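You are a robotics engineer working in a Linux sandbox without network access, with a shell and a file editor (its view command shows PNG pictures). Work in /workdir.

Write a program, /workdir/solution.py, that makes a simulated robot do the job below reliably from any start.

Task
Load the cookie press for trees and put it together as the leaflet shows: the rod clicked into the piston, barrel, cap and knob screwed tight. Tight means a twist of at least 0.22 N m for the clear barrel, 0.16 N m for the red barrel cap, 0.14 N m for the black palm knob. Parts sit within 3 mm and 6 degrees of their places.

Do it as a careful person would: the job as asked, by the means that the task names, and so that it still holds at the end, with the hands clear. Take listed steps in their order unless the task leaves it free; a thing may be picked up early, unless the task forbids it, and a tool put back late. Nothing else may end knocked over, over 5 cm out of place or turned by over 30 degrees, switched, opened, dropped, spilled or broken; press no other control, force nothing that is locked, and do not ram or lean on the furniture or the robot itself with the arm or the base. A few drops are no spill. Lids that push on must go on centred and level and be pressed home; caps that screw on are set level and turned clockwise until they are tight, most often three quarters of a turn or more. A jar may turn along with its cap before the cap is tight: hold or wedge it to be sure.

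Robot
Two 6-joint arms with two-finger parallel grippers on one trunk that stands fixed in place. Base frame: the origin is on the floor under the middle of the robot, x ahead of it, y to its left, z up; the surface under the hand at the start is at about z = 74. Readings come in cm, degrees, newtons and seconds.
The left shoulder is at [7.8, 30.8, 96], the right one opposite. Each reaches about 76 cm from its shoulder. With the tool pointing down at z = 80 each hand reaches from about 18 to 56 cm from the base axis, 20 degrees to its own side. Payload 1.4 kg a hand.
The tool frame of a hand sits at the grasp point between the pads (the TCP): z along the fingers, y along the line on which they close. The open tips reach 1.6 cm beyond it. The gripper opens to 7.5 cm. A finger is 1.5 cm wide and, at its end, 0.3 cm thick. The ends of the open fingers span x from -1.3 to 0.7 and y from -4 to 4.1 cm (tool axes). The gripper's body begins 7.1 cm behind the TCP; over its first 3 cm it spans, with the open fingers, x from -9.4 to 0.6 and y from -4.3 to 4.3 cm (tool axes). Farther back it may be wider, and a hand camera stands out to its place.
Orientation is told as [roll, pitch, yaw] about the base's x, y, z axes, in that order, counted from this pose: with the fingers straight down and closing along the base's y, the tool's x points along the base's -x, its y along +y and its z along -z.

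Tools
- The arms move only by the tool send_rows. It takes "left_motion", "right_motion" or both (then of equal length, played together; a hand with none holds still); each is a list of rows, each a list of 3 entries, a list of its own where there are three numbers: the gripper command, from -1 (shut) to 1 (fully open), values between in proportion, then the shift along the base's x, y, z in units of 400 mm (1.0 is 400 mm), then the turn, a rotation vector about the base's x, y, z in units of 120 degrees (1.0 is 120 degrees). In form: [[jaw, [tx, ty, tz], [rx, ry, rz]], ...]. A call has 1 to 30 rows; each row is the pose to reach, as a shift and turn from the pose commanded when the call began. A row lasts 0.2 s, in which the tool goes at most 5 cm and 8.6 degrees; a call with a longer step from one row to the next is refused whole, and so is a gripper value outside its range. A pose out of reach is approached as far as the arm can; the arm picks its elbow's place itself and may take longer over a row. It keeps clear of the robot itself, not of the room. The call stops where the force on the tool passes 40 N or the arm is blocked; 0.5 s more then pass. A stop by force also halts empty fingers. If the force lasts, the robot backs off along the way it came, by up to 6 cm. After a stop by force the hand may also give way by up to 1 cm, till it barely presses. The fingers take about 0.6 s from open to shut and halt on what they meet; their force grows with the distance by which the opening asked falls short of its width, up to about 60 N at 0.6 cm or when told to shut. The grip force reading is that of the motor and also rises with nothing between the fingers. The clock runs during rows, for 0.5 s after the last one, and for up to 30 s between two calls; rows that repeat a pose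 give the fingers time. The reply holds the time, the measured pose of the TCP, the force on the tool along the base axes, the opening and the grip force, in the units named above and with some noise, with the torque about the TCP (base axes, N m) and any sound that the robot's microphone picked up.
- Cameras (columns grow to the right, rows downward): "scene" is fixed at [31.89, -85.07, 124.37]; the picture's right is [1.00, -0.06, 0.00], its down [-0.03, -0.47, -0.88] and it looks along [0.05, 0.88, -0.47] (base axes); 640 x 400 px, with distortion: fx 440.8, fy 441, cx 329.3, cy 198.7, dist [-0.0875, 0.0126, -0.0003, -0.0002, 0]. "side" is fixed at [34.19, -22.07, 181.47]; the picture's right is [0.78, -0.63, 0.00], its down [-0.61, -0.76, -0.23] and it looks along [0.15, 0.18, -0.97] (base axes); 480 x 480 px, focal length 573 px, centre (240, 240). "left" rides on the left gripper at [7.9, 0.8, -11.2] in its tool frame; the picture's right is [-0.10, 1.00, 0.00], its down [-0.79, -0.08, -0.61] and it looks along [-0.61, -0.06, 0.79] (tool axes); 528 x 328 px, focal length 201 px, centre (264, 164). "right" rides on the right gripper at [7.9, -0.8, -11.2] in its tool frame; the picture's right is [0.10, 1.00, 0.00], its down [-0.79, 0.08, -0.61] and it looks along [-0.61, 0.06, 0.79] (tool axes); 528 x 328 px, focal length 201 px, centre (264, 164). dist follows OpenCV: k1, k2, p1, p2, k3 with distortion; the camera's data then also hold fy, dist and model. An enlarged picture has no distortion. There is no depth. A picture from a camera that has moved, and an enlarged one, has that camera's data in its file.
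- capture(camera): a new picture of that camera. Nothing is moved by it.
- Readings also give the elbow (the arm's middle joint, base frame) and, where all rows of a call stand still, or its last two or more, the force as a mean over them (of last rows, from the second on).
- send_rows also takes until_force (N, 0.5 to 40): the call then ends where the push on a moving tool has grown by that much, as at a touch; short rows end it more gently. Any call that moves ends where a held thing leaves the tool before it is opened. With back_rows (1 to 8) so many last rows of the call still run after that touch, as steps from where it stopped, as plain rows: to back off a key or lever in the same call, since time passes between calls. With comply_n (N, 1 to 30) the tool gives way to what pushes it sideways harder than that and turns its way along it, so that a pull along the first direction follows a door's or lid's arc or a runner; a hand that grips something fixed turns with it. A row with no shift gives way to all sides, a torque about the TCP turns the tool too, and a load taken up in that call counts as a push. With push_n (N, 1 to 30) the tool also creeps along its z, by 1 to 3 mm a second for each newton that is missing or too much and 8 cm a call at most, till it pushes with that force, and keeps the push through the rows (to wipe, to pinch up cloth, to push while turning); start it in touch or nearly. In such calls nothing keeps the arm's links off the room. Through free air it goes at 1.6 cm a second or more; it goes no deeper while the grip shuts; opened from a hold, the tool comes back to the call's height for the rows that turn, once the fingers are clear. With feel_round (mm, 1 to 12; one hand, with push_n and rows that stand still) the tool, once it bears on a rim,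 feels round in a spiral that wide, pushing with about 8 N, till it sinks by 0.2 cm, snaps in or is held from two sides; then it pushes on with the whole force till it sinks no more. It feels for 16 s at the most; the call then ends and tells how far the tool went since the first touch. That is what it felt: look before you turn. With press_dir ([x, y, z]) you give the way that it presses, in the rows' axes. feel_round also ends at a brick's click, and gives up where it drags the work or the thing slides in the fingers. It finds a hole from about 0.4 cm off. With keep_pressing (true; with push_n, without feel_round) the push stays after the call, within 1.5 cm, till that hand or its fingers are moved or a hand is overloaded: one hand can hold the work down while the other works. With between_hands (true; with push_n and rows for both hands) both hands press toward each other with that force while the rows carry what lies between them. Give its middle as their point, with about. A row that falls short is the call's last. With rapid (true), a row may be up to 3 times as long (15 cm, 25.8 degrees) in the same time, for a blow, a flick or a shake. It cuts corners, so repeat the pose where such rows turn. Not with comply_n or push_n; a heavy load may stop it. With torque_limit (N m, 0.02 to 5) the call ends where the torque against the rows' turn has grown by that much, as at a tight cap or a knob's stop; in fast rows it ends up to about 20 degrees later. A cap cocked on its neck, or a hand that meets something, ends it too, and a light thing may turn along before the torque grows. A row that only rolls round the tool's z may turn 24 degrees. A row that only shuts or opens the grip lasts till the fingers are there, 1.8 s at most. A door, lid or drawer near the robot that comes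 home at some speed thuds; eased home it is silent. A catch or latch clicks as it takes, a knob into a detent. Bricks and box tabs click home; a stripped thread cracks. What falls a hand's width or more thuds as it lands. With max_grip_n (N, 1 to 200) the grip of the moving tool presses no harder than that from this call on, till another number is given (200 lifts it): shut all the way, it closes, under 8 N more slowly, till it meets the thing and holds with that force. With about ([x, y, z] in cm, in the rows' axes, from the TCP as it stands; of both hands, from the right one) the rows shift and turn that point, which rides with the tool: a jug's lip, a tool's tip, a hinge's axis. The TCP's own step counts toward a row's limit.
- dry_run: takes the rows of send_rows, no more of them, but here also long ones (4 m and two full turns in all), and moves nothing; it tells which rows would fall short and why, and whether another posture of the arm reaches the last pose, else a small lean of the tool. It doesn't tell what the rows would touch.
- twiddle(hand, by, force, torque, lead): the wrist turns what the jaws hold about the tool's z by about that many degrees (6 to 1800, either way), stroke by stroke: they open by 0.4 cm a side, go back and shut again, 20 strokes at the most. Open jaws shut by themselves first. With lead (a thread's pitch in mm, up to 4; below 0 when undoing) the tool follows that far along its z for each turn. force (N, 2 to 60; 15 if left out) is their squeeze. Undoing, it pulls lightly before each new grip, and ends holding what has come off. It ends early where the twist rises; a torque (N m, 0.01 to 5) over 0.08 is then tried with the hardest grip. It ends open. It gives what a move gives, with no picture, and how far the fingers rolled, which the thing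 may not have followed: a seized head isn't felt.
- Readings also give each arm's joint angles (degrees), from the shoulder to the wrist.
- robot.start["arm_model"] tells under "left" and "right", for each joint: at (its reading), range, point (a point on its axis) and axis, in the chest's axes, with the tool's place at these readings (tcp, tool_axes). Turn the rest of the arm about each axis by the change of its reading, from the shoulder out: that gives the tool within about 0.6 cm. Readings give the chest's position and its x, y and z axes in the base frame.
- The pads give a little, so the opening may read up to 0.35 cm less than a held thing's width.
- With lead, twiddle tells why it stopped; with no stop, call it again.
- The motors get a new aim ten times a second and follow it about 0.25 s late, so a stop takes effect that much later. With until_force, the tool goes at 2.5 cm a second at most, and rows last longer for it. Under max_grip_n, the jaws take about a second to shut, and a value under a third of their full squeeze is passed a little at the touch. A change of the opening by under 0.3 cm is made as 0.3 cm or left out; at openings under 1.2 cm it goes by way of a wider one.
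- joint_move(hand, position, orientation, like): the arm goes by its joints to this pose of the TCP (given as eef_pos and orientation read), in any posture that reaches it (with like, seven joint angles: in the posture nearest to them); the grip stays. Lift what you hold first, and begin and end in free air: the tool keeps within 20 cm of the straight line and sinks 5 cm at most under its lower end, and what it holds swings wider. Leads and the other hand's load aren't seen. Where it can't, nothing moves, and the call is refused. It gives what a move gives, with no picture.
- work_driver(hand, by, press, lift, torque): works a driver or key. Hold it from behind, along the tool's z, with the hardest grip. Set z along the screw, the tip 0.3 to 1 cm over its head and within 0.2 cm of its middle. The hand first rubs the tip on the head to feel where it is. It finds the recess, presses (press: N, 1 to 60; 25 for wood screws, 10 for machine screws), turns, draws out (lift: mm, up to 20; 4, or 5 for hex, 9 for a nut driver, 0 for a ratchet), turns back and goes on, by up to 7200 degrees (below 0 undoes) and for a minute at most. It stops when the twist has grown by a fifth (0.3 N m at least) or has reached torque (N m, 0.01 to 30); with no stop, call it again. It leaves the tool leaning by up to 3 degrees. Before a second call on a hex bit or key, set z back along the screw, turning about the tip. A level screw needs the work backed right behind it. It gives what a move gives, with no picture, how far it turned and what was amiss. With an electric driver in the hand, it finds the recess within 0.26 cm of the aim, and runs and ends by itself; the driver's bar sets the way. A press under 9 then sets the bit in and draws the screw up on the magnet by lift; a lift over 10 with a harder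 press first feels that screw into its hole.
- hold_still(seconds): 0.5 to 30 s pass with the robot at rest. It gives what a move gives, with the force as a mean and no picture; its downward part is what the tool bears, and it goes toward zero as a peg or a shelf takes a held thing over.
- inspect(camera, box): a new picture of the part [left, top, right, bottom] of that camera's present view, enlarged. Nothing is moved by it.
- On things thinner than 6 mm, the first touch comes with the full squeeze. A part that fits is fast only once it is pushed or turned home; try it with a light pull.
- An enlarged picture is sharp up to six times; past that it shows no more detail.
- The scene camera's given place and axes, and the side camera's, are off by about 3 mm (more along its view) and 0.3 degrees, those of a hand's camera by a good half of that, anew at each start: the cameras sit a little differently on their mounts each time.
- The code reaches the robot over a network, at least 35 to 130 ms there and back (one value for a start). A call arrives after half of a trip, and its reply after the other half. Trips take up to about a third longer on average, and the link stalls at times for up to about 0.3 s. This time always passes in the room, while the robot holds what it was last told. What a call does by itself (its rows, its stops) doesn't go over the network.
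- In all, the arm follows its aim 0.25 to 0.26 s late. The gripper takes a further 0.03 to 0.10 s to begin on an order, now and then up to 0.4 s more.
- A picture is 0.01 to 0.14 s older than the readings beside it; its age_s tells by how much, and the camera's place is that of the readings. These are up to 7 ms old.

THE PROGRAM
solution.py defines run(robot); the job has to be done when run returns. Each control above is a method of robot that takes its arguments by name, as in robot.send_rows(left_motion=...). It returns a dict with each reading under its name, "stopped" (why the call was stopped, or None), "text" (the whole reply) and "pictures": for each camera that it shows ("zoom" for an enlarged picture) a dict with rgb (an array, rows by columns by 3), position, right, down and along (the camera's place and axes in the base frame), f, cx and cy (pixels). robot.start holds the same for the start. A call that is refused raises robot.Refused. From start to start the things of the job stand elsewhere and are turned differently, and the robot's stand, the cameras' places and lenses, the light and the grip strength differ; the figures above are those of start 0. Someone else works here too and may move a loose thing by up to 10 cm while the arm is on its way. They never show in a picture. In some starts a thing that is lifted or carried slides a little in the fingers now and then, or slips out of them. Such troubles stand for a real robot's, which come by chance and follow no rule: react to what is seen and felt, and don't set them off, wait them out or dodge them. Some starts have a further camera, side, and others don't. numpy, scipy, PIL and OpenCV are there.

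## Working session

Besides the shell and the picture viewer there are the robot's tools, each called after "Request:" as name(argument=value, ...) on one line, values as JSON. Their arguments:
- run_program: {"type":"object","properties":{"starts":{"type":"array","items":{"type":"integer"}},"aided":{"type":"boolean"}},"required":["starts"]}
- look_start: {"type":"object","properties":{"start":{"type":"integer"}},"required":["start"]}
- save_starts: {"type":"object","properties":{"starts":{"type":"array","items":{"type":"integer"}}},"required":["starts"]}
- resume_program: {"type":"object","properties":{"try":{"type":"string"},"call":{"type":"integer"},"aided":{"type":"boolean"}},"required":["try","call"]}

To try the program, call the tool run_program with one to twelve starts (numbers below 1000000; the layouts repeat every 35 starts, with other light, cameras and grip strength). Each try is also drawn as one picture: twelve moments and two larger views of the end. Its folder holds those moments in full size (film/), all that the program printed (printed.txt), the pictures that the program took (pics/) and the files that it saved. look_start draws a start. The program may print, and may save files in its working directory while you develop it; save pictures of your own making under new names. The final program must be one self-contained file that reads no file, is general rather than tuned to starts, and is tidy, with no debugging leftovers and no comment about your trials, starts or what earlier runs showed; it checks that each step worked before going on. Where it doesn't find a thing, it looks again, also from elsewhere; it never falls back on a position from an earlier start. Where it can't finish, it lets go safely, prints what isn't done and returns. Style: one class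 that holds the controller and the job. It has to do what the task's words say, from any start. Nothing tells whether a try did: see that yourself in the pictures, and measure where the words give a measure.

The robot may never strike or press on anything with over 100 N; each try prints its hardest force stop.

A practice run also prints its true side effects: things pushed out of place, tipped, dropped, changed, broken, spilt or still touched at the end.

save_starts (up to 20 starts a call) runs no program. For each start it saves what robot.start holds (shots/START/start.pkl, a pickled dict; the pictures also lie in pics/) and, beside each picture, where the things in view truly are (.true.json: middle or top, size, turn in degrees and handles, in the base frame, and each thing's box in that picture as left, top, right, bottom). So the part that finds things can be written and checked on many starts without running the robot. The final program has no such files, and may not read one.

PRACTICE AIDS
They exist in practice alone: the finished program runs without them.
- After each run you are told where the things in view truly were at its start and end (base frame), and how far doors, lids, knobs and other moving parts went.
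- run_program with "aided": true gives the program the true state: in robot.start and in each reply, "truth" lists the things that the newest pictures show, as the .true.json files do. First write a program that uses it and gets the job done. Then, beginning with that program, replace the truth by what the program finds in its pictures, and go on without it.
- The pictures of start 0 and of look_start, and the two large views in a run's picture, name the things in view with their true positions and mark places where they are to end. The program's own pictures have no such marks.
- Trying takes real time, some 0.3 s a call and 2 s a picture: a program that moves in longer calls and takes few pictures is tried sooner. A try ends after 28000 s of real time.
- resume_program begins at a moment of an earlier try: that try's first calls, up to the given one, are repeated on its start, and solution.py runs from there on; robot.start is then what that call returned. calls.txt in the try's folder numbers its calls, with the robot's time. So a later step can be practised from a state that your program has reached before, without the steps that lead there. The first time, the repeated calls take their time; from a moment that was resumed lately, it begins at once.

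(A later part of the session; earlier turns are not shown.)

```bash
cd /workdir && ls && wc -l src/p*.py press.py && cat dev.py && cat job.py && ./ev 029
```

```text
__pycache__
a1.py
a2.py
a3.py
b1.py
build.py
c1.py
c2.py
c3.py
cal0.pkl
cal0.py
d1.py
d2.py
dev.py
dev0.py
ed.py
ev
ex.py
fit0.py
g0.py
job.py
k1.py
kin0.py
lg
mont.py
off.py
offcal.pkl
pics
press.py
prof0.py
prof1.py
prof2.py
runs
shots
solution.py
src
start0
sv.py
t1.py
t10.py
t2.py
t3.py
t4.py
t5.py
t6.py
t7.py
t8.py
t9.py
v
   363 src/p1_head.py
   274 src/p2_fit.py
   154 src/p3_space.py
   287 src/p4_core.py
    88 src/p5a_route.py
   130 src/p5b_find.py
   201 src/p6_grasp.py
   384 src/p7_job.py
  1881 press.py
  3762 total
import os
os.environ.setdefault('OPENBLAS_NUM_THREADS','1')
import pickle,time,sys,traceback
import numpy as np, cv2
cv2.setNumThreads(1)
import press
from press import *
np.set_printoptions(precision=2,suppress=True,linewidth=170)
NAMES={'foot ring':'ring','green tree disc':'disc','dough log':'dough','white piston':'piston','orange stop collar':'collar','clear barrel':'barrel','steel rod':'rod','red barrel cap':'cap','black palm knob':'knob','yellow star disc':'star','pink heart disc':'heart','white coaster':'coaster','leaflet':'leaflet'}
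def truth_pose(t):
    S=SHAPES[NAMES[t['name']]]; c=np.array(t['centre'],float)
    if t['tilt']>45: ax=heading(np.radians(t['yaw']))
    else: ax=UP; c[2]=t['foot_top_z'][0]+S.height/2
    return c-ax*S.height/2,along(ax)
T0=time.time(); LIMIT=[50]
class TimeUp(Exception): pass
class Proxy:
    def __init__(s,robot,n=0):
        s.r=robot; s.start=robot.start; s.Refused=robot.Refused; s.n=n; s.f=open('log.txt','w',buffering=1); s.truth={}; s.t=robot.start.get('time_s',0)
        s.keep(robot.start)
    def keep(s,r):
        for t in r.get('truth') or []: s.truth[NAMES.get(t['name'],t['name'])]=t
    def log(s,*a): print(*a,file=s.f)
    def __getattr__(s,name):
        def call(**kw):
            if time.time()-T0>60*LIMIT[0]: raise TimeUp()
            try: r=getattr(s.r,name)(**kw)
            except s.Refused as e:
                s.log('REFUSED',name,e); raise
            s.n+=1; s.keep(r); s.t=r.get('time_s',s.t)
            if name not in('capture','inspect'):
                h=kw.get('hand') or ('left' if 'left_motion' in kw else 'right')
                m=kw.get(h+'_motion'); o={k:v for k,v in kw.items() if 'motion' not in k}
                extra={k:v for k,v in r.items() if not k.startswith(('left_','right_','chest')) and 'allow' not in k and k not in('text','pictures','truth','time_s','stopped','stops so far')}
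                if h+'_eef_pos' in r:
                    s.log('#%d t%.0f %s %s'%(s.n,s.t,name[:4],h[0]),('n%d j%.2f d%s'%(len(m),m[-1][0],np.array(m[-1][1])*40) if m else ''),o or '','p',r[h+'_eef_pos'],'F',r[h+'_contact_force'],'T',r[h+'_wrist_torque'],'w',r[h+'_gripper_width'],'g',r[h+'_grasp_force'],r['stopped'] or '',extra or '')
                if os.environ.get('VERB') or s.__dict__.get('verbose'): s.log('    TEXT',[l for l in r['text'].split('\n') if not l.startswith(('left','right','chest','time_s','truth'))])
            return r
        return call
class Dev(press.CookiePress):
    overlays=True
    def __init__(s,robot):
        super().__init__(Proxy(robot)); os.makedirs('ov',exist_ok=True)
    @classmethod
    def resume(cls,robot,path):
        s=cls.__new__(cls); d=pickle.load(open(path,'rb')); n=d.pop('_n'); s.__dict__.update(d); s.robot=Proxy(robot,n); os.makedirs('ov',exist_ok=True)
        for k,f in s.frames.items(): f.shape=f.shape and SHAPES.get(k)
        return s
    def log(s,*a): s.robot.log(*a)
    def checkpoint(s,tag,quiet=False):
        d={k:v for k,v in s.__dict__.items() if k not in('robot','last_fit')}; d['_n']=s.robot.n
        pickle.dump(d,open('ck_%s.pkl'%tag,'wb')); s.log('CHECKPOINT',tag,'call',s.robot.n)
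    def from_truth(s):
        for n,t in s.robot.truth.items():
            if n in SHAPES and n!='leaflet': s.add(n,None,truth_pose(t),[.06,.06,.02,.002,.002,.02])
        if 'rod' in s.frames: s.add('holder',None,(s.pose('rod')[0]-.6*UP,np.eye(3)),[.1,.1,.02,.002,.002,.02])
    def rest(s,name,p,R,doubt): s.add(name,None,(p,R),[doubt,doubt,.03,.004,.004,doubt/5*(abs(R[2,2])<.5)])
    def show(s,name):
        p,R=s.pose(name); t=s.robot.truth.get(name); c=p+R[:,2]*SHAPES[name].height/2
        return '%s c%s tilt %.1f'%(name,c,angle_between(R[:,2],UP)/DEG)+(' true %s tilt %s yaw %s'%(t['centre'],t['tilt'],t['yaw']) if t else '')
    def draw(s,view,names,tag):
        im=view.rgb.copy(); view.pose=s.pose(view.camera)
        for name in names:
            pose=s.pose(name); e=visible_outline(view,SHAPES[name],pose,lambda p:s.hidden(view.pose[0],p,name),260)
            for x,y in np.round(project(view,e.points@pose[1].T+pose[0])).astype(int): im[y:y+1,x:x+1]=(0,255,0) if name!='disc' else (255,0,255)
        cv2.putText(im,tag,(3,im.shape[0]-6),0,.45,(255,255,0),1)
        cv2.imwrite('ov/%03d_%s.png'%(s.robot.n,names[0] if names else 'x'),im[...,::-1])
    def fit(s,view,name):
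        s.last_fit=super().fit(view,name); return s.last_fit
    def measure(s,view,name):
        t=time.process_time(); ok=super().measure(view,name); f=s.last_fit
        if f is None: return ok
        tag='%s %s '%(view.camera[:5],name)+('none' if f is None else 'sup %.2f sur %.0f m%.1f sh%.1f'%(f.support,f.surprise,f.match,f.share))+('' if ok else ' REJECT')
        s.log('  @%d'%s.robot.n,tag,'' if f is None else 'd%s r%s'%(f.motion[:3],f.motion[3:]/DEG),s.show(name),'%.2fs'%(time.process_time()-t))
        if s.overlays:
            old=s.frames[name].pose
            if not ok and f is not None:
                base=s.pose(s.frames[name].parent); s.frames[name].pose=compose(invert(base),nudged(s.pose(name),f.motion))
            s.draw(view,[name],tag); s.frames[name].pose=old
        return ok
def tool(yaw,tilt=0):
    return turn(UP*yaw*DEG)@turn([0,-tilt*DEG,0])@TOOL_DOWN
class Job(Dev):
    """the production job with logs and a checkpoint before each step"""
    def attempt(s,title,step,*a):
        k=s.__dict__.setdefault('k',0); s.checkpoint('%d'%k,quiet=True); s.log('STEP',k,title,'t%.0f wall %.0f'%(s.robot.t,(time.time()-T0)/60)); s.k=k+1
        def logged(*a):
            try: step(*a)
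            except (Trouble,s.robot.Refused) as e:
                s.log('TROUBLE',e,'|',' < '.join('%s:%d'%(f.name,f.lineno) for f in traceback.extract_tb(e.__traceback__)[:0:-1])); raise
        return super().attempt(title,logged,*a)
    def steps(s):
        return super().steps()[s.__dict__.get('k',0):s.__dict__.get('until',99)]
    def take(s,name,plan):
        s.log('TAKE',name,plan.hand,'merit %.1f'%plan.merit,'tool z',(s.pose(name)[1]@plan.grip[1])[:,2]); super().take(name,plan)
    def regrip(s,hand,name,spin):
        s.log('REGRIP',name,hand,'%.0f'%(spin/DEG)); super().regrip(hand,name,spin)
        T=s.robot.truth
        if T: s.log('  YAWS',*['%s y%s z%s xy%s|'%(n,T[n]['yaw'],T[n]['foot_top_z'][0],T[n]['centre'][:2]) for n in (name,THREADS[name].base) if n in T],'est h %.2f'%s.height(name,THREADS[name].base))
    def forget(s,name):
        if sys._getframe(1).f_code.co_name not in('rating','seek'): s.log('FORGET',name,sys._getframe(1).f_code.co_name)
        super().forget(name)
    def set_down(s,hand,goal):
        s.log('SETDOWN',s.arms[hand].held,hand,goal[0],goal[1][:,2]); super().set_down(hand,goal)
    def mind_ends(s):
        s.log('ENDS h %.2f'%s.height('barrel','ring'),s.show('barrel')); super().mind_ends()
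    def wiggle(s,hand,fit,depth):
        s.log('WIGGLE',s.arms[hand].held,'h %.2f'%s.height(s.arms[hand].held,fit.guide)); r=super().wiggle(hand,fit,depth); s.log('WIGGLED',r,'h %.2f'%s.height(s.arms[hand].held,fit.guide)); return r
    def tighten(s,hand,name,arc):
        s.log('TIGHTEN',name); r=super().tighten(hand,name,arc); s.log('TIGHTENED',name,r); return r
    def fetch(s,name,goal):
        s.log('FETCH',name); return super().fetch(name,goal)
    def main(s):
        try: s.work()
        except Exception: s.log('CRASH',traceback.format_exc()); print('CRASH',traceback.format_exc()[-300:])
        s.log('END t%.0f calls %d'%(s.robot.t,s.robot.n))
import sys; sys.path.insert(0,'/workdir')
from dev import *
def run(robot):
    Job(robot).main()
== 029_start14
FORGET holder scan
TROUBLE the left hand shut to 1.93 cm instead of 5.0 | clasp:1366 < take:1391 < take:95 < fetch:1496 < fetch:112 < insert:1569 < drop_in:1590
FORGET disc scan
TROUBLE the disc has been moved | take:1382 < take:95 < fetch:1496 < fetch:112 < insert:1569 < drop_in:1590
ENDS h 2.52 barrel c[30.28 -4.57 81.56] tilt 1.3 true [30.0, -4.3, 81.6] tilt 1 yaw 52.0
FORGET ring check
TROUBLE the barrel is not where it was | check:1350 < come_round:1687 < screw_on:1799
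FORGET barrel screw_on
TROUBLE no hand can take the barrel | fetch:1497 < fetch:112 < insert:1569 < set_on_thread:1747 < screw_on:1786
END t351 calls 296
== 029_start16
FORGET disc confirm_seat
TROUBLE the disc does not sit in its place | confirm_seat:1603 < drop_in:1596
TROUBLE no hand can take the disc | fetch:1497 < fetch:112 < insert:1569 < drop_in:1590
TROUBLE the right hand shut to 0.0 cm instead of 5.0 | clasp:1366 < take:1391 < take:95 < fetch:1496 < fetch:112 < insert:1569 < drop_in:1590
TROUBLE no hand can take the disc | fetch:1497 < fetch:112 < insert:1569 < drop_in:1590
END t218 calls 197
== 029_start2
FORGET barrel scan
FORGET disc confirm_seat
TROUBLE the disc does not sit in its place | confirm_seat:1603 < drop_in:1596
FORGET ring scan
TROUBLE no hand can take the disc | fetch:1497 < fetch:112 < insert:1569 < drop_in:1590
TROUBLE the right arm was stopped on its way | travel:1146 < take:1379 < take:95 < fetch:1496 < fetch:112 < insert:1569 < drop_in:1590
END t179 calls 154
== 029_start21
FORGET disc confirm_seat
TROUBLE the disc does not sit in its place | confirm_seat:1603 < drop_in:1596
TROUBLE something is in the way to the disc | take:1386 < take:95 < fetch:1496 < fetch:112 < insert:1569 < drop_in:1590
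TROUBLE no hand can take the disc | fetch:1497 < fetch:112 < insert:1569 < drop_in:1590
END t181 calls 169
== 029_start3
FORGET ring scan
TROUBLE the ring has been moved | take:1382 < take:95 < fetch:1496 < fetch:112 < place_ring:1825
FORGET ring check
TROUBLE the ring is not where it was | check:1350 < drop_in:1595
TROUBLE no hand can take the disc | fetch:1497 < fetch:112 < insert:1569 < drop_in:1590
FORGET ring scan
TROUBLE no hand can take the disc | fetch:1497 < fetch:112 < insert:1569 < drop_in:1590
FORGET ring scan
TROUBLE no hand can take the disc | fetch:1497 < fetch:112 < insert:1569 < drop_in:1590
FORGET ring scan
TROUBLE no hand can take the disc | fetch:1497 < fetch:112 < insert:1569 < drop_in:1590
FORGET ring scan
TROUBLE no hand can take the disc | fetch:1497 < fetch:112 < insert:1569 < drop_in:1590
FORGET ring scan
== 029_start7
FORGET disc confirm_seat
TROUBLE the disc does not sit in its place | confirm_seat:1603 < drop_in:1596
FORGET ring scan
TROUBLE the left hand shut to 5.66 cm instead of 5.0 | clasp:1366 < take:1391 < take:95 < fetch:1496 < fetch:112 < insert:1569 < drop_in:1590
FORGET disc scan
TROUBLE no hand can take the disc | fetch:1497 < fetch:112 < insert:1569 < drop_in:1590
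FORGET star scan
TROUBLE no hand can take the disc | fetch:1497 < fetch:112 < insert:1569 < drop_in:1590
FORGET star scan
TROUBLE no hand can take the disc | fetch:1497 < fetch:112 < insert:1569 < drop_in:1590
END t178 calls 172
== 029_start8
FORGET leaflet scan
FORGET disc confirm_seat
TROUBLE the disc does not sit in its place | confirm_seat:1603 < drop_in:1596
TROUBLE the disc is nowhere to be seen | find:1279 < fetch:1490 < fetch:112 < insert:1569 < drop_in:1590
END t558 calls 423
== 029_start9
FORGET disc confirm_seat
TROUBLE the disc does not sit in its place | confirm_seat:1603 < drop_in:1596
FORGET ring scan
FORGET ring check
TROUBLE the ring is not where it was | check:1350 < insert:1571 < drop_in:1590
FORGET disc confirm_seat
TROUBLE the disc does not sit in its place | confirm_seat:1603 < drop_in:1596
TROUBLE no hand can take the disc | fetch:1497 < fetch:112 < insert:1569 < drop_in:1590
FORGET cap scan
TROUBLE no hand can take the disc | fetch:1497 < fetch:112 < insert:1569 < drop_in:1590
FORGET cap scan
TROUBLE no hand can take the disc | fetch:1497 < fetch:112 < insert:1569 < drop_in:1590
FORGET cap scan
TROUBLE no hand can take the disc | fetch:1497 < fetch:112 < insert:1569 < drop_in:1590
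```

```bash
cd /workdir && cat src/p4_core.py
```

```text
# ---------------------------------------------------------------- the controller and the job

class CookiePress:
    """Finds the parts, keeps track of them and puts the press together with both arms."""

    def __init__(self, robot):
        self.robot = robot
        self.cov = np.zeros((0, 0))
        self.table = np.zeros(GRID.shape[:2], bool)
        self.fallen = set()
        self.barrel_top = np.zeros(3)  # the way its upper end points, once that has been felt
        self.turns_left = {}
        self.arms, self.frames = {}, {}
        for hand in HANDS:
            arm = arm_geometry(robot.start["arm_model"][hand], robot.start["chest position"])
            arm.error, arm.slot = ARM_TYPICAL.copy(), self.new_slot(ARM_SPREAD)
            arm.angles, arm.jaw, arm.held = None, 1.0, None
            self.arms[hand] = arm
        self.note(robot.start)
        for camera, picture in robot.start["pictures"].items():
            view = as_view(picture)
            if camera in HANDS:
                mount = compose(invert(self.arms[camera].read), view.pose)
                self.add(camera + " camera", camera, mount, [0.18] * 3 + [0.2 * DEG] * 3)
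            else:
                self.add(camera + " camera", None, view.pose, [0.4] * 3 + [0.3 * DEG] * 3)
            frame = self.frames[camera + " camera"]
            frame.mount, frame.view = frame.pose, view

    # ---- the filter

    def new_slot(self, spread):
        size = len(self.cov)
        self.cov = np.pad(self.cov, (0, len(spread)))
        self.cov[size:, size:] = np.diag(np.square(spread))
        return slice(size, len(self.cov))

    def add(self, name, parent, pose, spread):
        """Starts to track a frame afresh; its pose and spread are given in its parent's frame."""
        slot = self.frames[name].slot if name in self.frames else self.new_slot(spread)
        self.cov[slot], self.cov[:, slot] = 0, 0
        self.frames[name] = Record(parent=parent, pose=pose, slot=slot, shape=SHAPES.get(name))
        self.loosen(name, spread)

    def forget(self, name):
        """The part is no longer where it was thought to be."""
        self.attach(name, None)
        self.frames[name].shape = None

    def loosen(self, name, spread):
        slot = self.frames[name].slot
        self.cov[slot, slot] += np.diag(np.square(spread))

    def locate(self, name):
        """A frame's pose in the room, and how small changes of the filter's state move it."""
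        jacobian = np.zeros((6, len(self.cov)))
        if name is None:
            return (np.zeros(3), np.eye(3)), jacobian
        if name in HANDS:
            arm = self.arms[name]
            pose, jacobian[:, arm.slot] = true_tool(arm, arm.angles)
            return pose, jacobian
        frame = self.frames[name]
        base, jacobian = self.locate(frame.parent)
        pose = compose(base, frame.pose)
        jacobian = lever(pose[0] - base[0]) @ jacobian
        jacobian[:, frame.slot] += both(base[1])
        return pose, jacobian

    def pose(self, name):
        return self.locate(name)[0]

    def root(self, name):
        """The part at the bottom of a part's stack, or the hand that holds that stack."""
        parent = self.frames[name].parent if name in self.frames else None
        return self.root(parent) if parent else name

    def relation(self, name, other):
        """How the filter's state moves a frame against another one, in the room's axes."""
        (pose, jacobian), (base, base_jacobian) = self.locate(name), self.locate(other)
        return jacobian - lever(pose[0] - base[0]) @ base_jacobian

    def attach(self, name, parent):
        """From now on the frame moves with this parent."""
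        frame, base = self.frames[name], self.pose(parent)
        change = np.eye(len(self.cov))
        change[frame.slot] = both(base[1].T) @ self.relation(name, parent)
        frame.pose, frame.parent = compose(invert(base), self.pose(name)), parent
        self.cov = change @ self.cov @ change.T

    def correct(self, rows, values, noise):
        """Takes in the measurement that rows times the state's error comes to these values."""
        gain = np.linalg.solve(rows @ self.cov @ rows.T + noise, rows @ self.cov).T
        self.cov = self.cov - gain @ rows @ self.cov
        self.cov = (self.cov + self.cov.T) / 2
        change = gain @ values
        for arm in self.arms.values():
            arm.error += change[arm.slot]
        for frame in self.frames.values():
            frame.pose = nudged(frame.pose, change[frame.slot])

    def note(self, reply):
        """Keeps a reply's readings; the play in an arm that has moved is partly new."""
        self.reading = reply
        for hand, arm in self.arms.items():
            R = Rotation.from_euler("xyz", reply[hand + "_orientation"], degrees=True).as_matrix()
            arm.read = np.array(reply[hand + "_eef_pos"], float), R @ TOOL_DOWN
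            arm.opening = reply[hand + "_gripper_width"]
            arm.force = np.array(reply[hand + "_contact_force"], float)
            arm.torque = np.array(reply[hand + "_wrist_torque"], float)
            angles, before = solve_joints(arm, *arm.read)[0], arm.angles
            moved = 0 if before is None else abs(angles - before).max()
            if moved > 0.15 * DEG:
                play = arm.slot.start + np.arange(12, 18)
                kept = 0.92 * np.exp(-moved / (20 * DEG))
                arm.error[12:18] *= kept
                self.cov[play] *= kept
                self.cov[:, play] *= kept
                self.cov[play, play] += (1 - kept ** 2) * PLAY ** 2
            arm.angles = angles
            arm.aim = pressing(arm, angles, -arm.force, -arm.torque)

    # ---- looking

    def parts(self):
        """The things whose places are known."""
        return [name for name, frame in self.frames.items() if frame.shape
                and (self.root(name) in HANDS or self.frames[self.root(name)].shape)]

    def stack(self, name):
        """A part and all that is joined to it."""
        return [other for other in self.parts() if self.root(other) == self.root(name)]

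    def hidden(self, eye, points, name):
        """Which points other parts or the robot hide from the eye."""
        covered = pierced(TORSO_BLOCK, points, eye)
        for other in self.parts():
            if other != name:
                p, R = self.pose(other)
                covered |= blocked(SHAPES[other], (points - p) @ R, (eye - p) @ R)
        for hand, arm in self.arms.items():
            p, R = self.pose(hand)
            local, local_eye = (points - p) @ R, (eye - p) @ R
            covered |= pierced(PALM, local, local_eye) | pierced(WRIST, local, local_eye)
            for mirror in ([1, 1, 1], [1, -1, 1]):
                inner = [0, arm.opening / 2, 0]
                covered |= pierced(FINGER, local * mirror - inner, local_eye * mirror - inner)
            joints = linkage(arm, arm.angles).points
            covered |= grazed(np.linspace(joints[:4], joints[1:5], 7).reshape(-1, 3), 4.5, points, eye)
        return covered

    def snap(self, camera, window=None):
        """A new picture, whole or of a window, placed where its camera truly is."""
        if window is None:
            picture = self.robot.capture(camera=camera)["pictures"][camera]
        else:
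            picture = self.robot.inspect(camera=camera, box=window)["pictures"]["zoom"]
        view = as_view(picture)
        view.camera = camera + " camera"
        if camera in HANDS:
            read = compose(view.pose, invert(self.frames[view.camera].mount))
            self.arms[camera].angles = solve_joints(self.arms[camera], *read)[0]
        view.pose = self.pose(view.camera)
        return view

    def close_up(self, camera, name):
        """An enlarged picture of a part, or None if the camera can't see enough of it."""
        view, pose = self.frames[camera + " camera"].view, self.pose(name)
        view.pose = self.pose(camera + " camera")
        edges = visible_outline(view, SHAPES[name], pose,
                                lambda points: self.hidden(view.pose[0], points, name), 120)
        if edges.share < 0.35:
            return None
        relation, model = self.relation(name, camera + " camera"), edge_model(view, edges, pose)
        motion = model.motion[..., :6] @ relation
        margin = 2 + 2.5 * np.sqrt(dot(motion @ self.cov, motion).mean(0))
        offsets = model.pixels - view.centre
        pixels = view.centre + offsets * (1 + view.bulge * dot(offsets, offsets)[:, None] / view.f ** 2)
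        low, high = pixels.min(0) - margin, pixels.max(0) + margin
        extra = np.maximum(view.size / 6 - (high - low), 0) / 2
        window = np.r_[np.maximum(low - extra, 0), np.minimum(high + extra, view.size)]
        return self.snap(camera, [int(round(edge)) for edge in window])

    def fit(self, view, name):
        """How well a thing fits a picture near its expected place; None if it is out of sight."""
        view.pose, relation = self.pose(view.camera), self.relation(name, view.camera)
        return fit_outline(view, SHAPES[name], self.pose(name), relation @ self.cov @ relation.T,
                           lambda points: self.hidden(view.pose[0], points, name))

    def measure(self, view, name):
        """Corrects the filter by a thing in a picture. False if the picture does not show it
        where it should, None if it is out of sight."""
        fit = self.fit(view, name)
        if fit is None:
            return None
        if fit.support < 0.45 + fit.surprise / 100 or name == "disc" and fit.match < 0.2:
            return False
        rows, values, noise = as_measurement(fit, self.pose(name)[0] - view.pose[0])
        self.correct(rows @ self.relation(name, view.camera), values, noise)
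        return True

    def look(self, camera, name):
        view = self.close_up(camera, name)
        return view and self.measure(view, name)

    # ---- moving

    def play(self, hand, poses, start, **options):
        """Sends tool poses, as the arm reads them, as rows counted from the start pose.
        False if the arm is stopped or falls short."""
        arm = self.arms[hand]
        while poses:
            rows = []
            for p, R in poses[:30]:
                shift, spin = (p - start[0]) / 40, turn_vector(R @ start[1].T) / (120 * DEG)
                if np.linalg.norm(spin) > 1.4:
                    break
                rows.append([float(arm.jaw), shift.tolist(), spin.tolist()])
            self.note(self.robot.send_rows(**{hand + "_motion": rows}, **options))
            start, poses = poses[len(rows) - 1], poses[len(rows):]
            stopped = self.reading["stopped"] or "out of reach" in self.reading["text"]
            self.mind_load(hand)
            if stopped:
                return False
        return True

    def mind_load(self, hand):
        """Notices when a part has left the fingers."""
        arm = self.arms[hand]
        if arm.held and self.reading["stopped"]:
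            self.note(self.robot.hold_still(seconds=1))
        if arm.held and arm.opening < 0.75 * arm.width:
            name, arm.held = arm.held, None
            self.forget(name)
            self.fallen.add(name)
            raise Trouble(f"the {name} slipped out of the {hand} hand")

    def follow(self, hand, path, pace, **options):
        """Goes through closely spaced joint readings by about pace cm a row. False if stopped."""
        arm = self.arms[hand]
        chain = linkage(arm, path)
        start = chain.p[0], chain.R[0]
        turns = np.linalg.norm(turn_vector(chain.R[1:] @ chain.R[:-1].transpose(0, 2, 1)), axis=1)
        steps = np.maximum(np.linalg.norm(np.diff(chain.p, axis=0), axis=1) / pace, turns / (7.5 * DEG))
        progress = np.r_[0, np.cumsum(steps + 1e-9)]
        rows = np.arange(int(progress[-1] + 2.5))
        speed = np.minimum(np.minimum(rows + 1, rows[::-1] + 1) / 2.2, 1)
        marks = np.cumsum(speed) / speed.sum() * progress[-1]
        chain = linkage(arm, np.stack([np.interp(marks, progress, a) for a in path.T], 1))
        return self.play(hand, list(zip(chain.p, chain.R)), start, **options)

    def line(self, hand, start, goal, count=12):
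        """Joint readings along the straight way between two true poses."""
        p, R = zip(*(blend(start, goal, share) for share in np.linspace(0, 1, count)))
        return within_reach(self.arms[hand], np.array(p), np.array(R))

    def glide(self, hand, goal, pace=2.0, **options):
        return self.follow(hand, self.line(hand, self.pose(hand), goal), pace, **options)

    def shift(self, hand, by, pace=2.0, **options):
        return self.glide(hand, shifted(self.pose(hand), by), pace, **options)

    def settle(self, hand, goal, tolerance, vertical=0.4):
        """Works against the joints' friction till the tool is at the goal; its height counts less."""
        for _ in range(10):
            if np.linalg.norm((goal[0] - self.pose(hand)[0]) * [1, 1, vertical]) < tolerance:
                break
            self.glide(hand, goal)

    def relax(self, hand):
        """Takes back whatever the arm has been told beyond the place where it is."""
        arm = self.arms[hand]
        for limit in (0.8, 1.5, 1.5):
            if abs(arm.aim - arm.angles).max() > limit * DEG:
                self.follow(hand, np.linspace(arm.aim, arm.angles, 6), 2.5)

    def push(self, hand, force):
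        """Presses straight down with about this force until the hand is relaxed."""
        arm = self.arms[hand]
        return self.follow(hand, np.linspace(arm.aim, pressing(arm, arm.angles, -force * UP), 6), 1.5)

    def set_jaw(self, hand, opening, force=None):
        """Opens or shuts the fingers where the hand stands."""
        arm = self.arms[hand]
        arm.jaw = 2 * min(opening, FULL_OPENING) / FULL_OPENING - 1
        self.play(hand, [arm.read] * 2, arm.read, **({"max_grip_n": force} if force else {}))
```

```bash
cd /workdir && cat src/p6_grasp.py
```

```text
    # ---- taking and setting down

    def merits(self, hand, pose, grip, opening, rise, ignore):
        """How well the hand can come down by the rise to each spin of a grip on a part."""
        p, R = spun(pose, grip, SPINS)
        stages = [joint_readings(self.arms[hand], p + share * rise * UP, R) for share in (0, 0.4, 1)]
        leeway = np.min([self.leeway(hand, *stage) for stage in stages], 0)
        merit, usable = np.full(len(SPINS), -np.inf), np.flatnonzero(leeway > 3)
        if len(usable):
            spheres, ignore = hand_spheres(opening), [other_hand(hand), *ignore]
            gap = np.min([self.clearance(hand, angles[usable], spheres, ignore) for angles, _ in stages], 0)
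            merit[usable] = (np.where(gap > 0.1, 2 * np.sqrt(np.clip(gap, 0, 2.5)), -np.inf)
                             + np.minimum(leeway[usable], 20) / 10
                             - abs(stages[0][0][usable, 4:]).sum(1) / 3)
        return merit

    def stance(self, hand, pose, hold, opening, rise, ignore):
        """The merit of the best way to have a part at this pose with this hold, and the tool's
        pose in the part's frame for it."""
        merit = self.merits(hand, pose, invert(hold), opening, rise, ignore)
        return merit.max(), turned(invert(hold), np.zeros(3), turn(SPINS[merit.argmax()] * UP))

    def choose(self, name, pose, choices, goals):
        """The best hand and hold to take a part from this pose to one of the goals, or None.
        A goal is a pose, the rise above it that is needed, and the parts to be ignored there."""
        fit, plans = FITS[name], []
        ends = [pose, upended(SHAPES[name], pose)][:1 + fit.two_way]
        if name == "barrel":
            ends = [end for end in ends if end[1][:, 2] @ self.barrel_top > -0.3]
        near = self.stack(name) + {"rod": ["holder"], "barrel": ["ring", "disc"]}.get(name, [])
        opening = min(fit.width + 2, FULL_OPENING)
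        for hand in HANDS:
            for rank, hold in enumerate(choices):
                takes = [self.stance(hand, end, hold, opening, 5, near) + (end,) for end in ends]
                merit, grip, end = max(takes, key=lambda take: take[0])
                for goal in goals if merit > -np.inf else ():
                    there = self.stance(hand, goal[0], hold, fit.width + 1, goal[1], [name] + goal[2])[0]
                    plans.append(Record(merit=merit + there - 0.3 * rank, hand=hand, grip=grip,
                                        pose=end, opening=opening, near=near))
        return best(plans)

    def check(self, camera, *names):
        """Makes sure that a loose part or a stack is still about where it was, and measures it."""
        root, results = self.root(names[0]), []
        for eye, doubt in ((camera, 0.05), (camera, 0.5), ("scene", 0)):
            if doubt < 0.5 or missed(results):
                self.loosen(root, np.array([1, 1, 0.2, 0.03, 0.03, 0.1]) * doubt)
                results += [self.look(eye, name) for name in names]
            if True in results:
                return
        if missed(results):
            self.forget(root)
            raise Trouble(f"the {names[0]} is not where it was")

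    def check_load(self, hand):
        """Measures how the held part sits in the fingers, in which it may have slid."""
        name = self.arms[hand].held
        for doubt in (0.04, 0.5):
            self.loosen(name, [doubt, 0.02, doubt, 0.005, doubt / 3, 0.005])
            if any([self.look(hand, part) for part in self.stack(name)]):
                return
        raise Trouble(f"the {name} is not seen in the {hand} hand")

    def clasp(self, hand, width, squeeze):
        """Shuts the fingers on something that should be so wide."""
        arm = self.arms[hand]
        self.set_jaw(hand, 0, squeeze)
        if abs(arm.opening - width) > 0.45:
            raise Trouble(f"the {hand} hand shut to {arm.opening} cm instead of {width}")
        arm.width = arm.opening

    def take(self, name, plan):
        """Picks a part up as planned, looking at it anew on the way down."""
        hand, fit, frame = plan.hand, FITS[name], self.frames[name]
        frame.pose = plan.pose

        def above(rise):
            return shifted(compose(self.pose(name), plan.grip), rise * UP)

        self.park(other_hand(hand))
        self.set_jaw(hand, plan.opening)
        self.travel(hand, above(5))
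        self.scan(hand)
        if self.frames[name] is not frame or not frame.shape:
            raise Trouble(f"the {name} has been moved")
        self.check(hand, name)
        self.look("scene", name)
        if self.clearance(hand, self.line(hand, above(5), above(0)), self.carried(hand), plan.near).min() < -0.3:
            raise Trouble(f"something is in the way to the {name}")
        self.glide(hand, above(1.2))
        self.check(hand, name)
        self.glide(hand, above(0), 0.6)
        self.settle(hand, above(0), 0.15, 1.5 if name in ("disc", "piston", "cap") else 0.5)
        self.clasp(hand, fit.width, fit.squeeze)
        self.lift(hand, name, 5)

    def lift(self, hand, name, rise):
        """Lifts a part or a stack that the fingers have shut on."""
        self.attach(name, hand)
        self.arms[hand].held = name
        self.loosen(name, [0.1, 0.15, 0.1, 2 * DEG, 2 * DEG, 2 * DEG])
        self.shift(hand, rise * UP)
        self.check_load(hand)

    def let_go(self, hand, margin=1.2):
        """Opens the fingers by the margin; what they held stays where it is."""
        arm = self.arms[hand]
        self.relax(hand)
        if arm.held:
            self.attach(arm.held, None)
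            self.loosen(arm.held, [0.15, 0.15, 0.1, DEG, DEG, DEG])
            arm.held = None
        self.set_jaw(hand, arm.opening + margin)

    def holding(self, hand, point, axis=UP):
        """The tool's pose that puts the held part's foot at the point, with its axis as given."""
        p, R = self.pose(self.arms[hand].held)
        return shifted(turned(self.pose(hand), p, swing(R[:, 2], axis)), point - p)

    def bring(self, hand, goal, rise, ignore):
        """Carries the held part to so high above the goal."""
        arm = self.arms[hand]
        merit, grip = self.stance(hand, goal, self.frames[arm.held].pose, arm.width + 1, rise, ignore)
        if merit == -np.inf:
            raise Trouble(f"the {hand} hand can't bring the {arm.held} to its place")
        self.travel(hand, shifted(compose(goal, grip), rise * UP))
        self.check_load(hand)

    def set_down(self, hand, goal):
        """Puts the held part on the table at the goal."""
        arm, name, axis = self.arms[hand], self.arms[hand].held, goal[1][:, 2]
        self.bring(hand, shifted(goal, 0.5 * UP), 3, [])
        self.glide(hand, self.holding(hand, goal[0] + 0.8 * UP, axis))
        self.check_load(hand)
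        for _ in range(6):
            self.glide(hand, self.holding(hand, goal[0] - 0.25 * UP, axis), 0.4)
            if arm.force[2] > 1.5:
                break
        self.let_go(hand, 2)
        self.add(name, None, (np.r_[self.pose(name)[0][:2], goal[0][2]], goal[1]),
                 [0.3, 0.3, 0.03, 0.004, 0.004, 0.06 * (abs(axis[2]) < 0.5)])
        if name == "barrel" and self.barrel_top.any():
            self.barrel_top = axis
        self.retreat(hand)
        self.check(hand, *self.stack(name))

    def layovers(self, name):
        """Poses in which a part can rest on the free table."""
        shape, poses = SHAPES[name], []
        for spot in self.free_spots(name, 8):
            poses.append((spot, np.eye(3)))
            for axis in heading(np.arange(0, 360, 45) * DEG) if name == "barrel" else ():
                poses.append((spot + shape.radius * UP - axis * shape.height / 2, along(axis)))
        return [pose for pose in poses
                if self.gap_at(body_spheres(shape, pose)[:, :3], self.stack(name)).min() > 1.5]

    def onward(self, name, pose, goal):
        """The merit of the best way on from a layover to the goal."""
        top, self.barrel_top = self.barrel_top, pose[1][:, 2] * self.barrel_top.any()
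        plan = self.choose(name, pose, FITS[name].good, [goal])
        self.barrel_top = top
        return plan.merit if plan else -np.inf

    def serves(self, hand, goal):
        """Whether the part sits in the fingers in a way in which it can be brought to the goal."""
        arm = self.arms[hand]
        shape, hold = SHAPES[arm.held], self.frames[arm.held].pose
        return (any(np.linalg.norm(middle(shape, hold) - middle(shape, good)) < 1.5
                    and angle_between(hold[1][:, 2], good[1][:, 2]) < 20 * DEG
                    for good in FITS[arm.held].good)
                and self.stance(hand, goal[0], hold, arm.width + 1, *goal[1:])[0] > -np.inf)

    def put_aside(self, hand, goal):
        """Sets the held part down where it can be taken with a better hold or by the other hand."""
        arm, plans = self.arms[hand], []
        for pose in self.layovers(arm.held):
            merit = self.stance(hand, shifted(pose, 0.5 * UP), self.frames[arm.held].pose, arm.width + 2, 3, [])[0]
            if merit > -np.inf:
                plans.append(Record(merit=merit + max(self.onward(arm.held, pose, goal), -20), pose=pose))
        if not plans:
            raise Trouble(f"the {hand} hand can't set the {arm.held} down")
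        self.set_down(hand, best(plans).pose)

    def fetch(self, name, goal):
        """Gets a part into a hand that can take it to the goal, if need be by way of the table."""
        for _ in range(7):
            hand = self.root(name)
            if hand in HANDS and self.serves(hand, goal):
                return hand
            if hand in HANDS:
                self.put_aside(hand, goal)
                continue
            self.find(name)
            plan = self.choose(name, self.pose(name), FITS[name].good, [goal]) or self.choose(
                name, self.pose(name), FITS[name].spare,
                [(pose, 3, []) for pose in self.layovers(name) if self.onward(name, pose, goal) > -np.inf])
            if not plan:
                break
            self.take(name, plan)
        raise Trouble(f"no hand can take the {name}")
```

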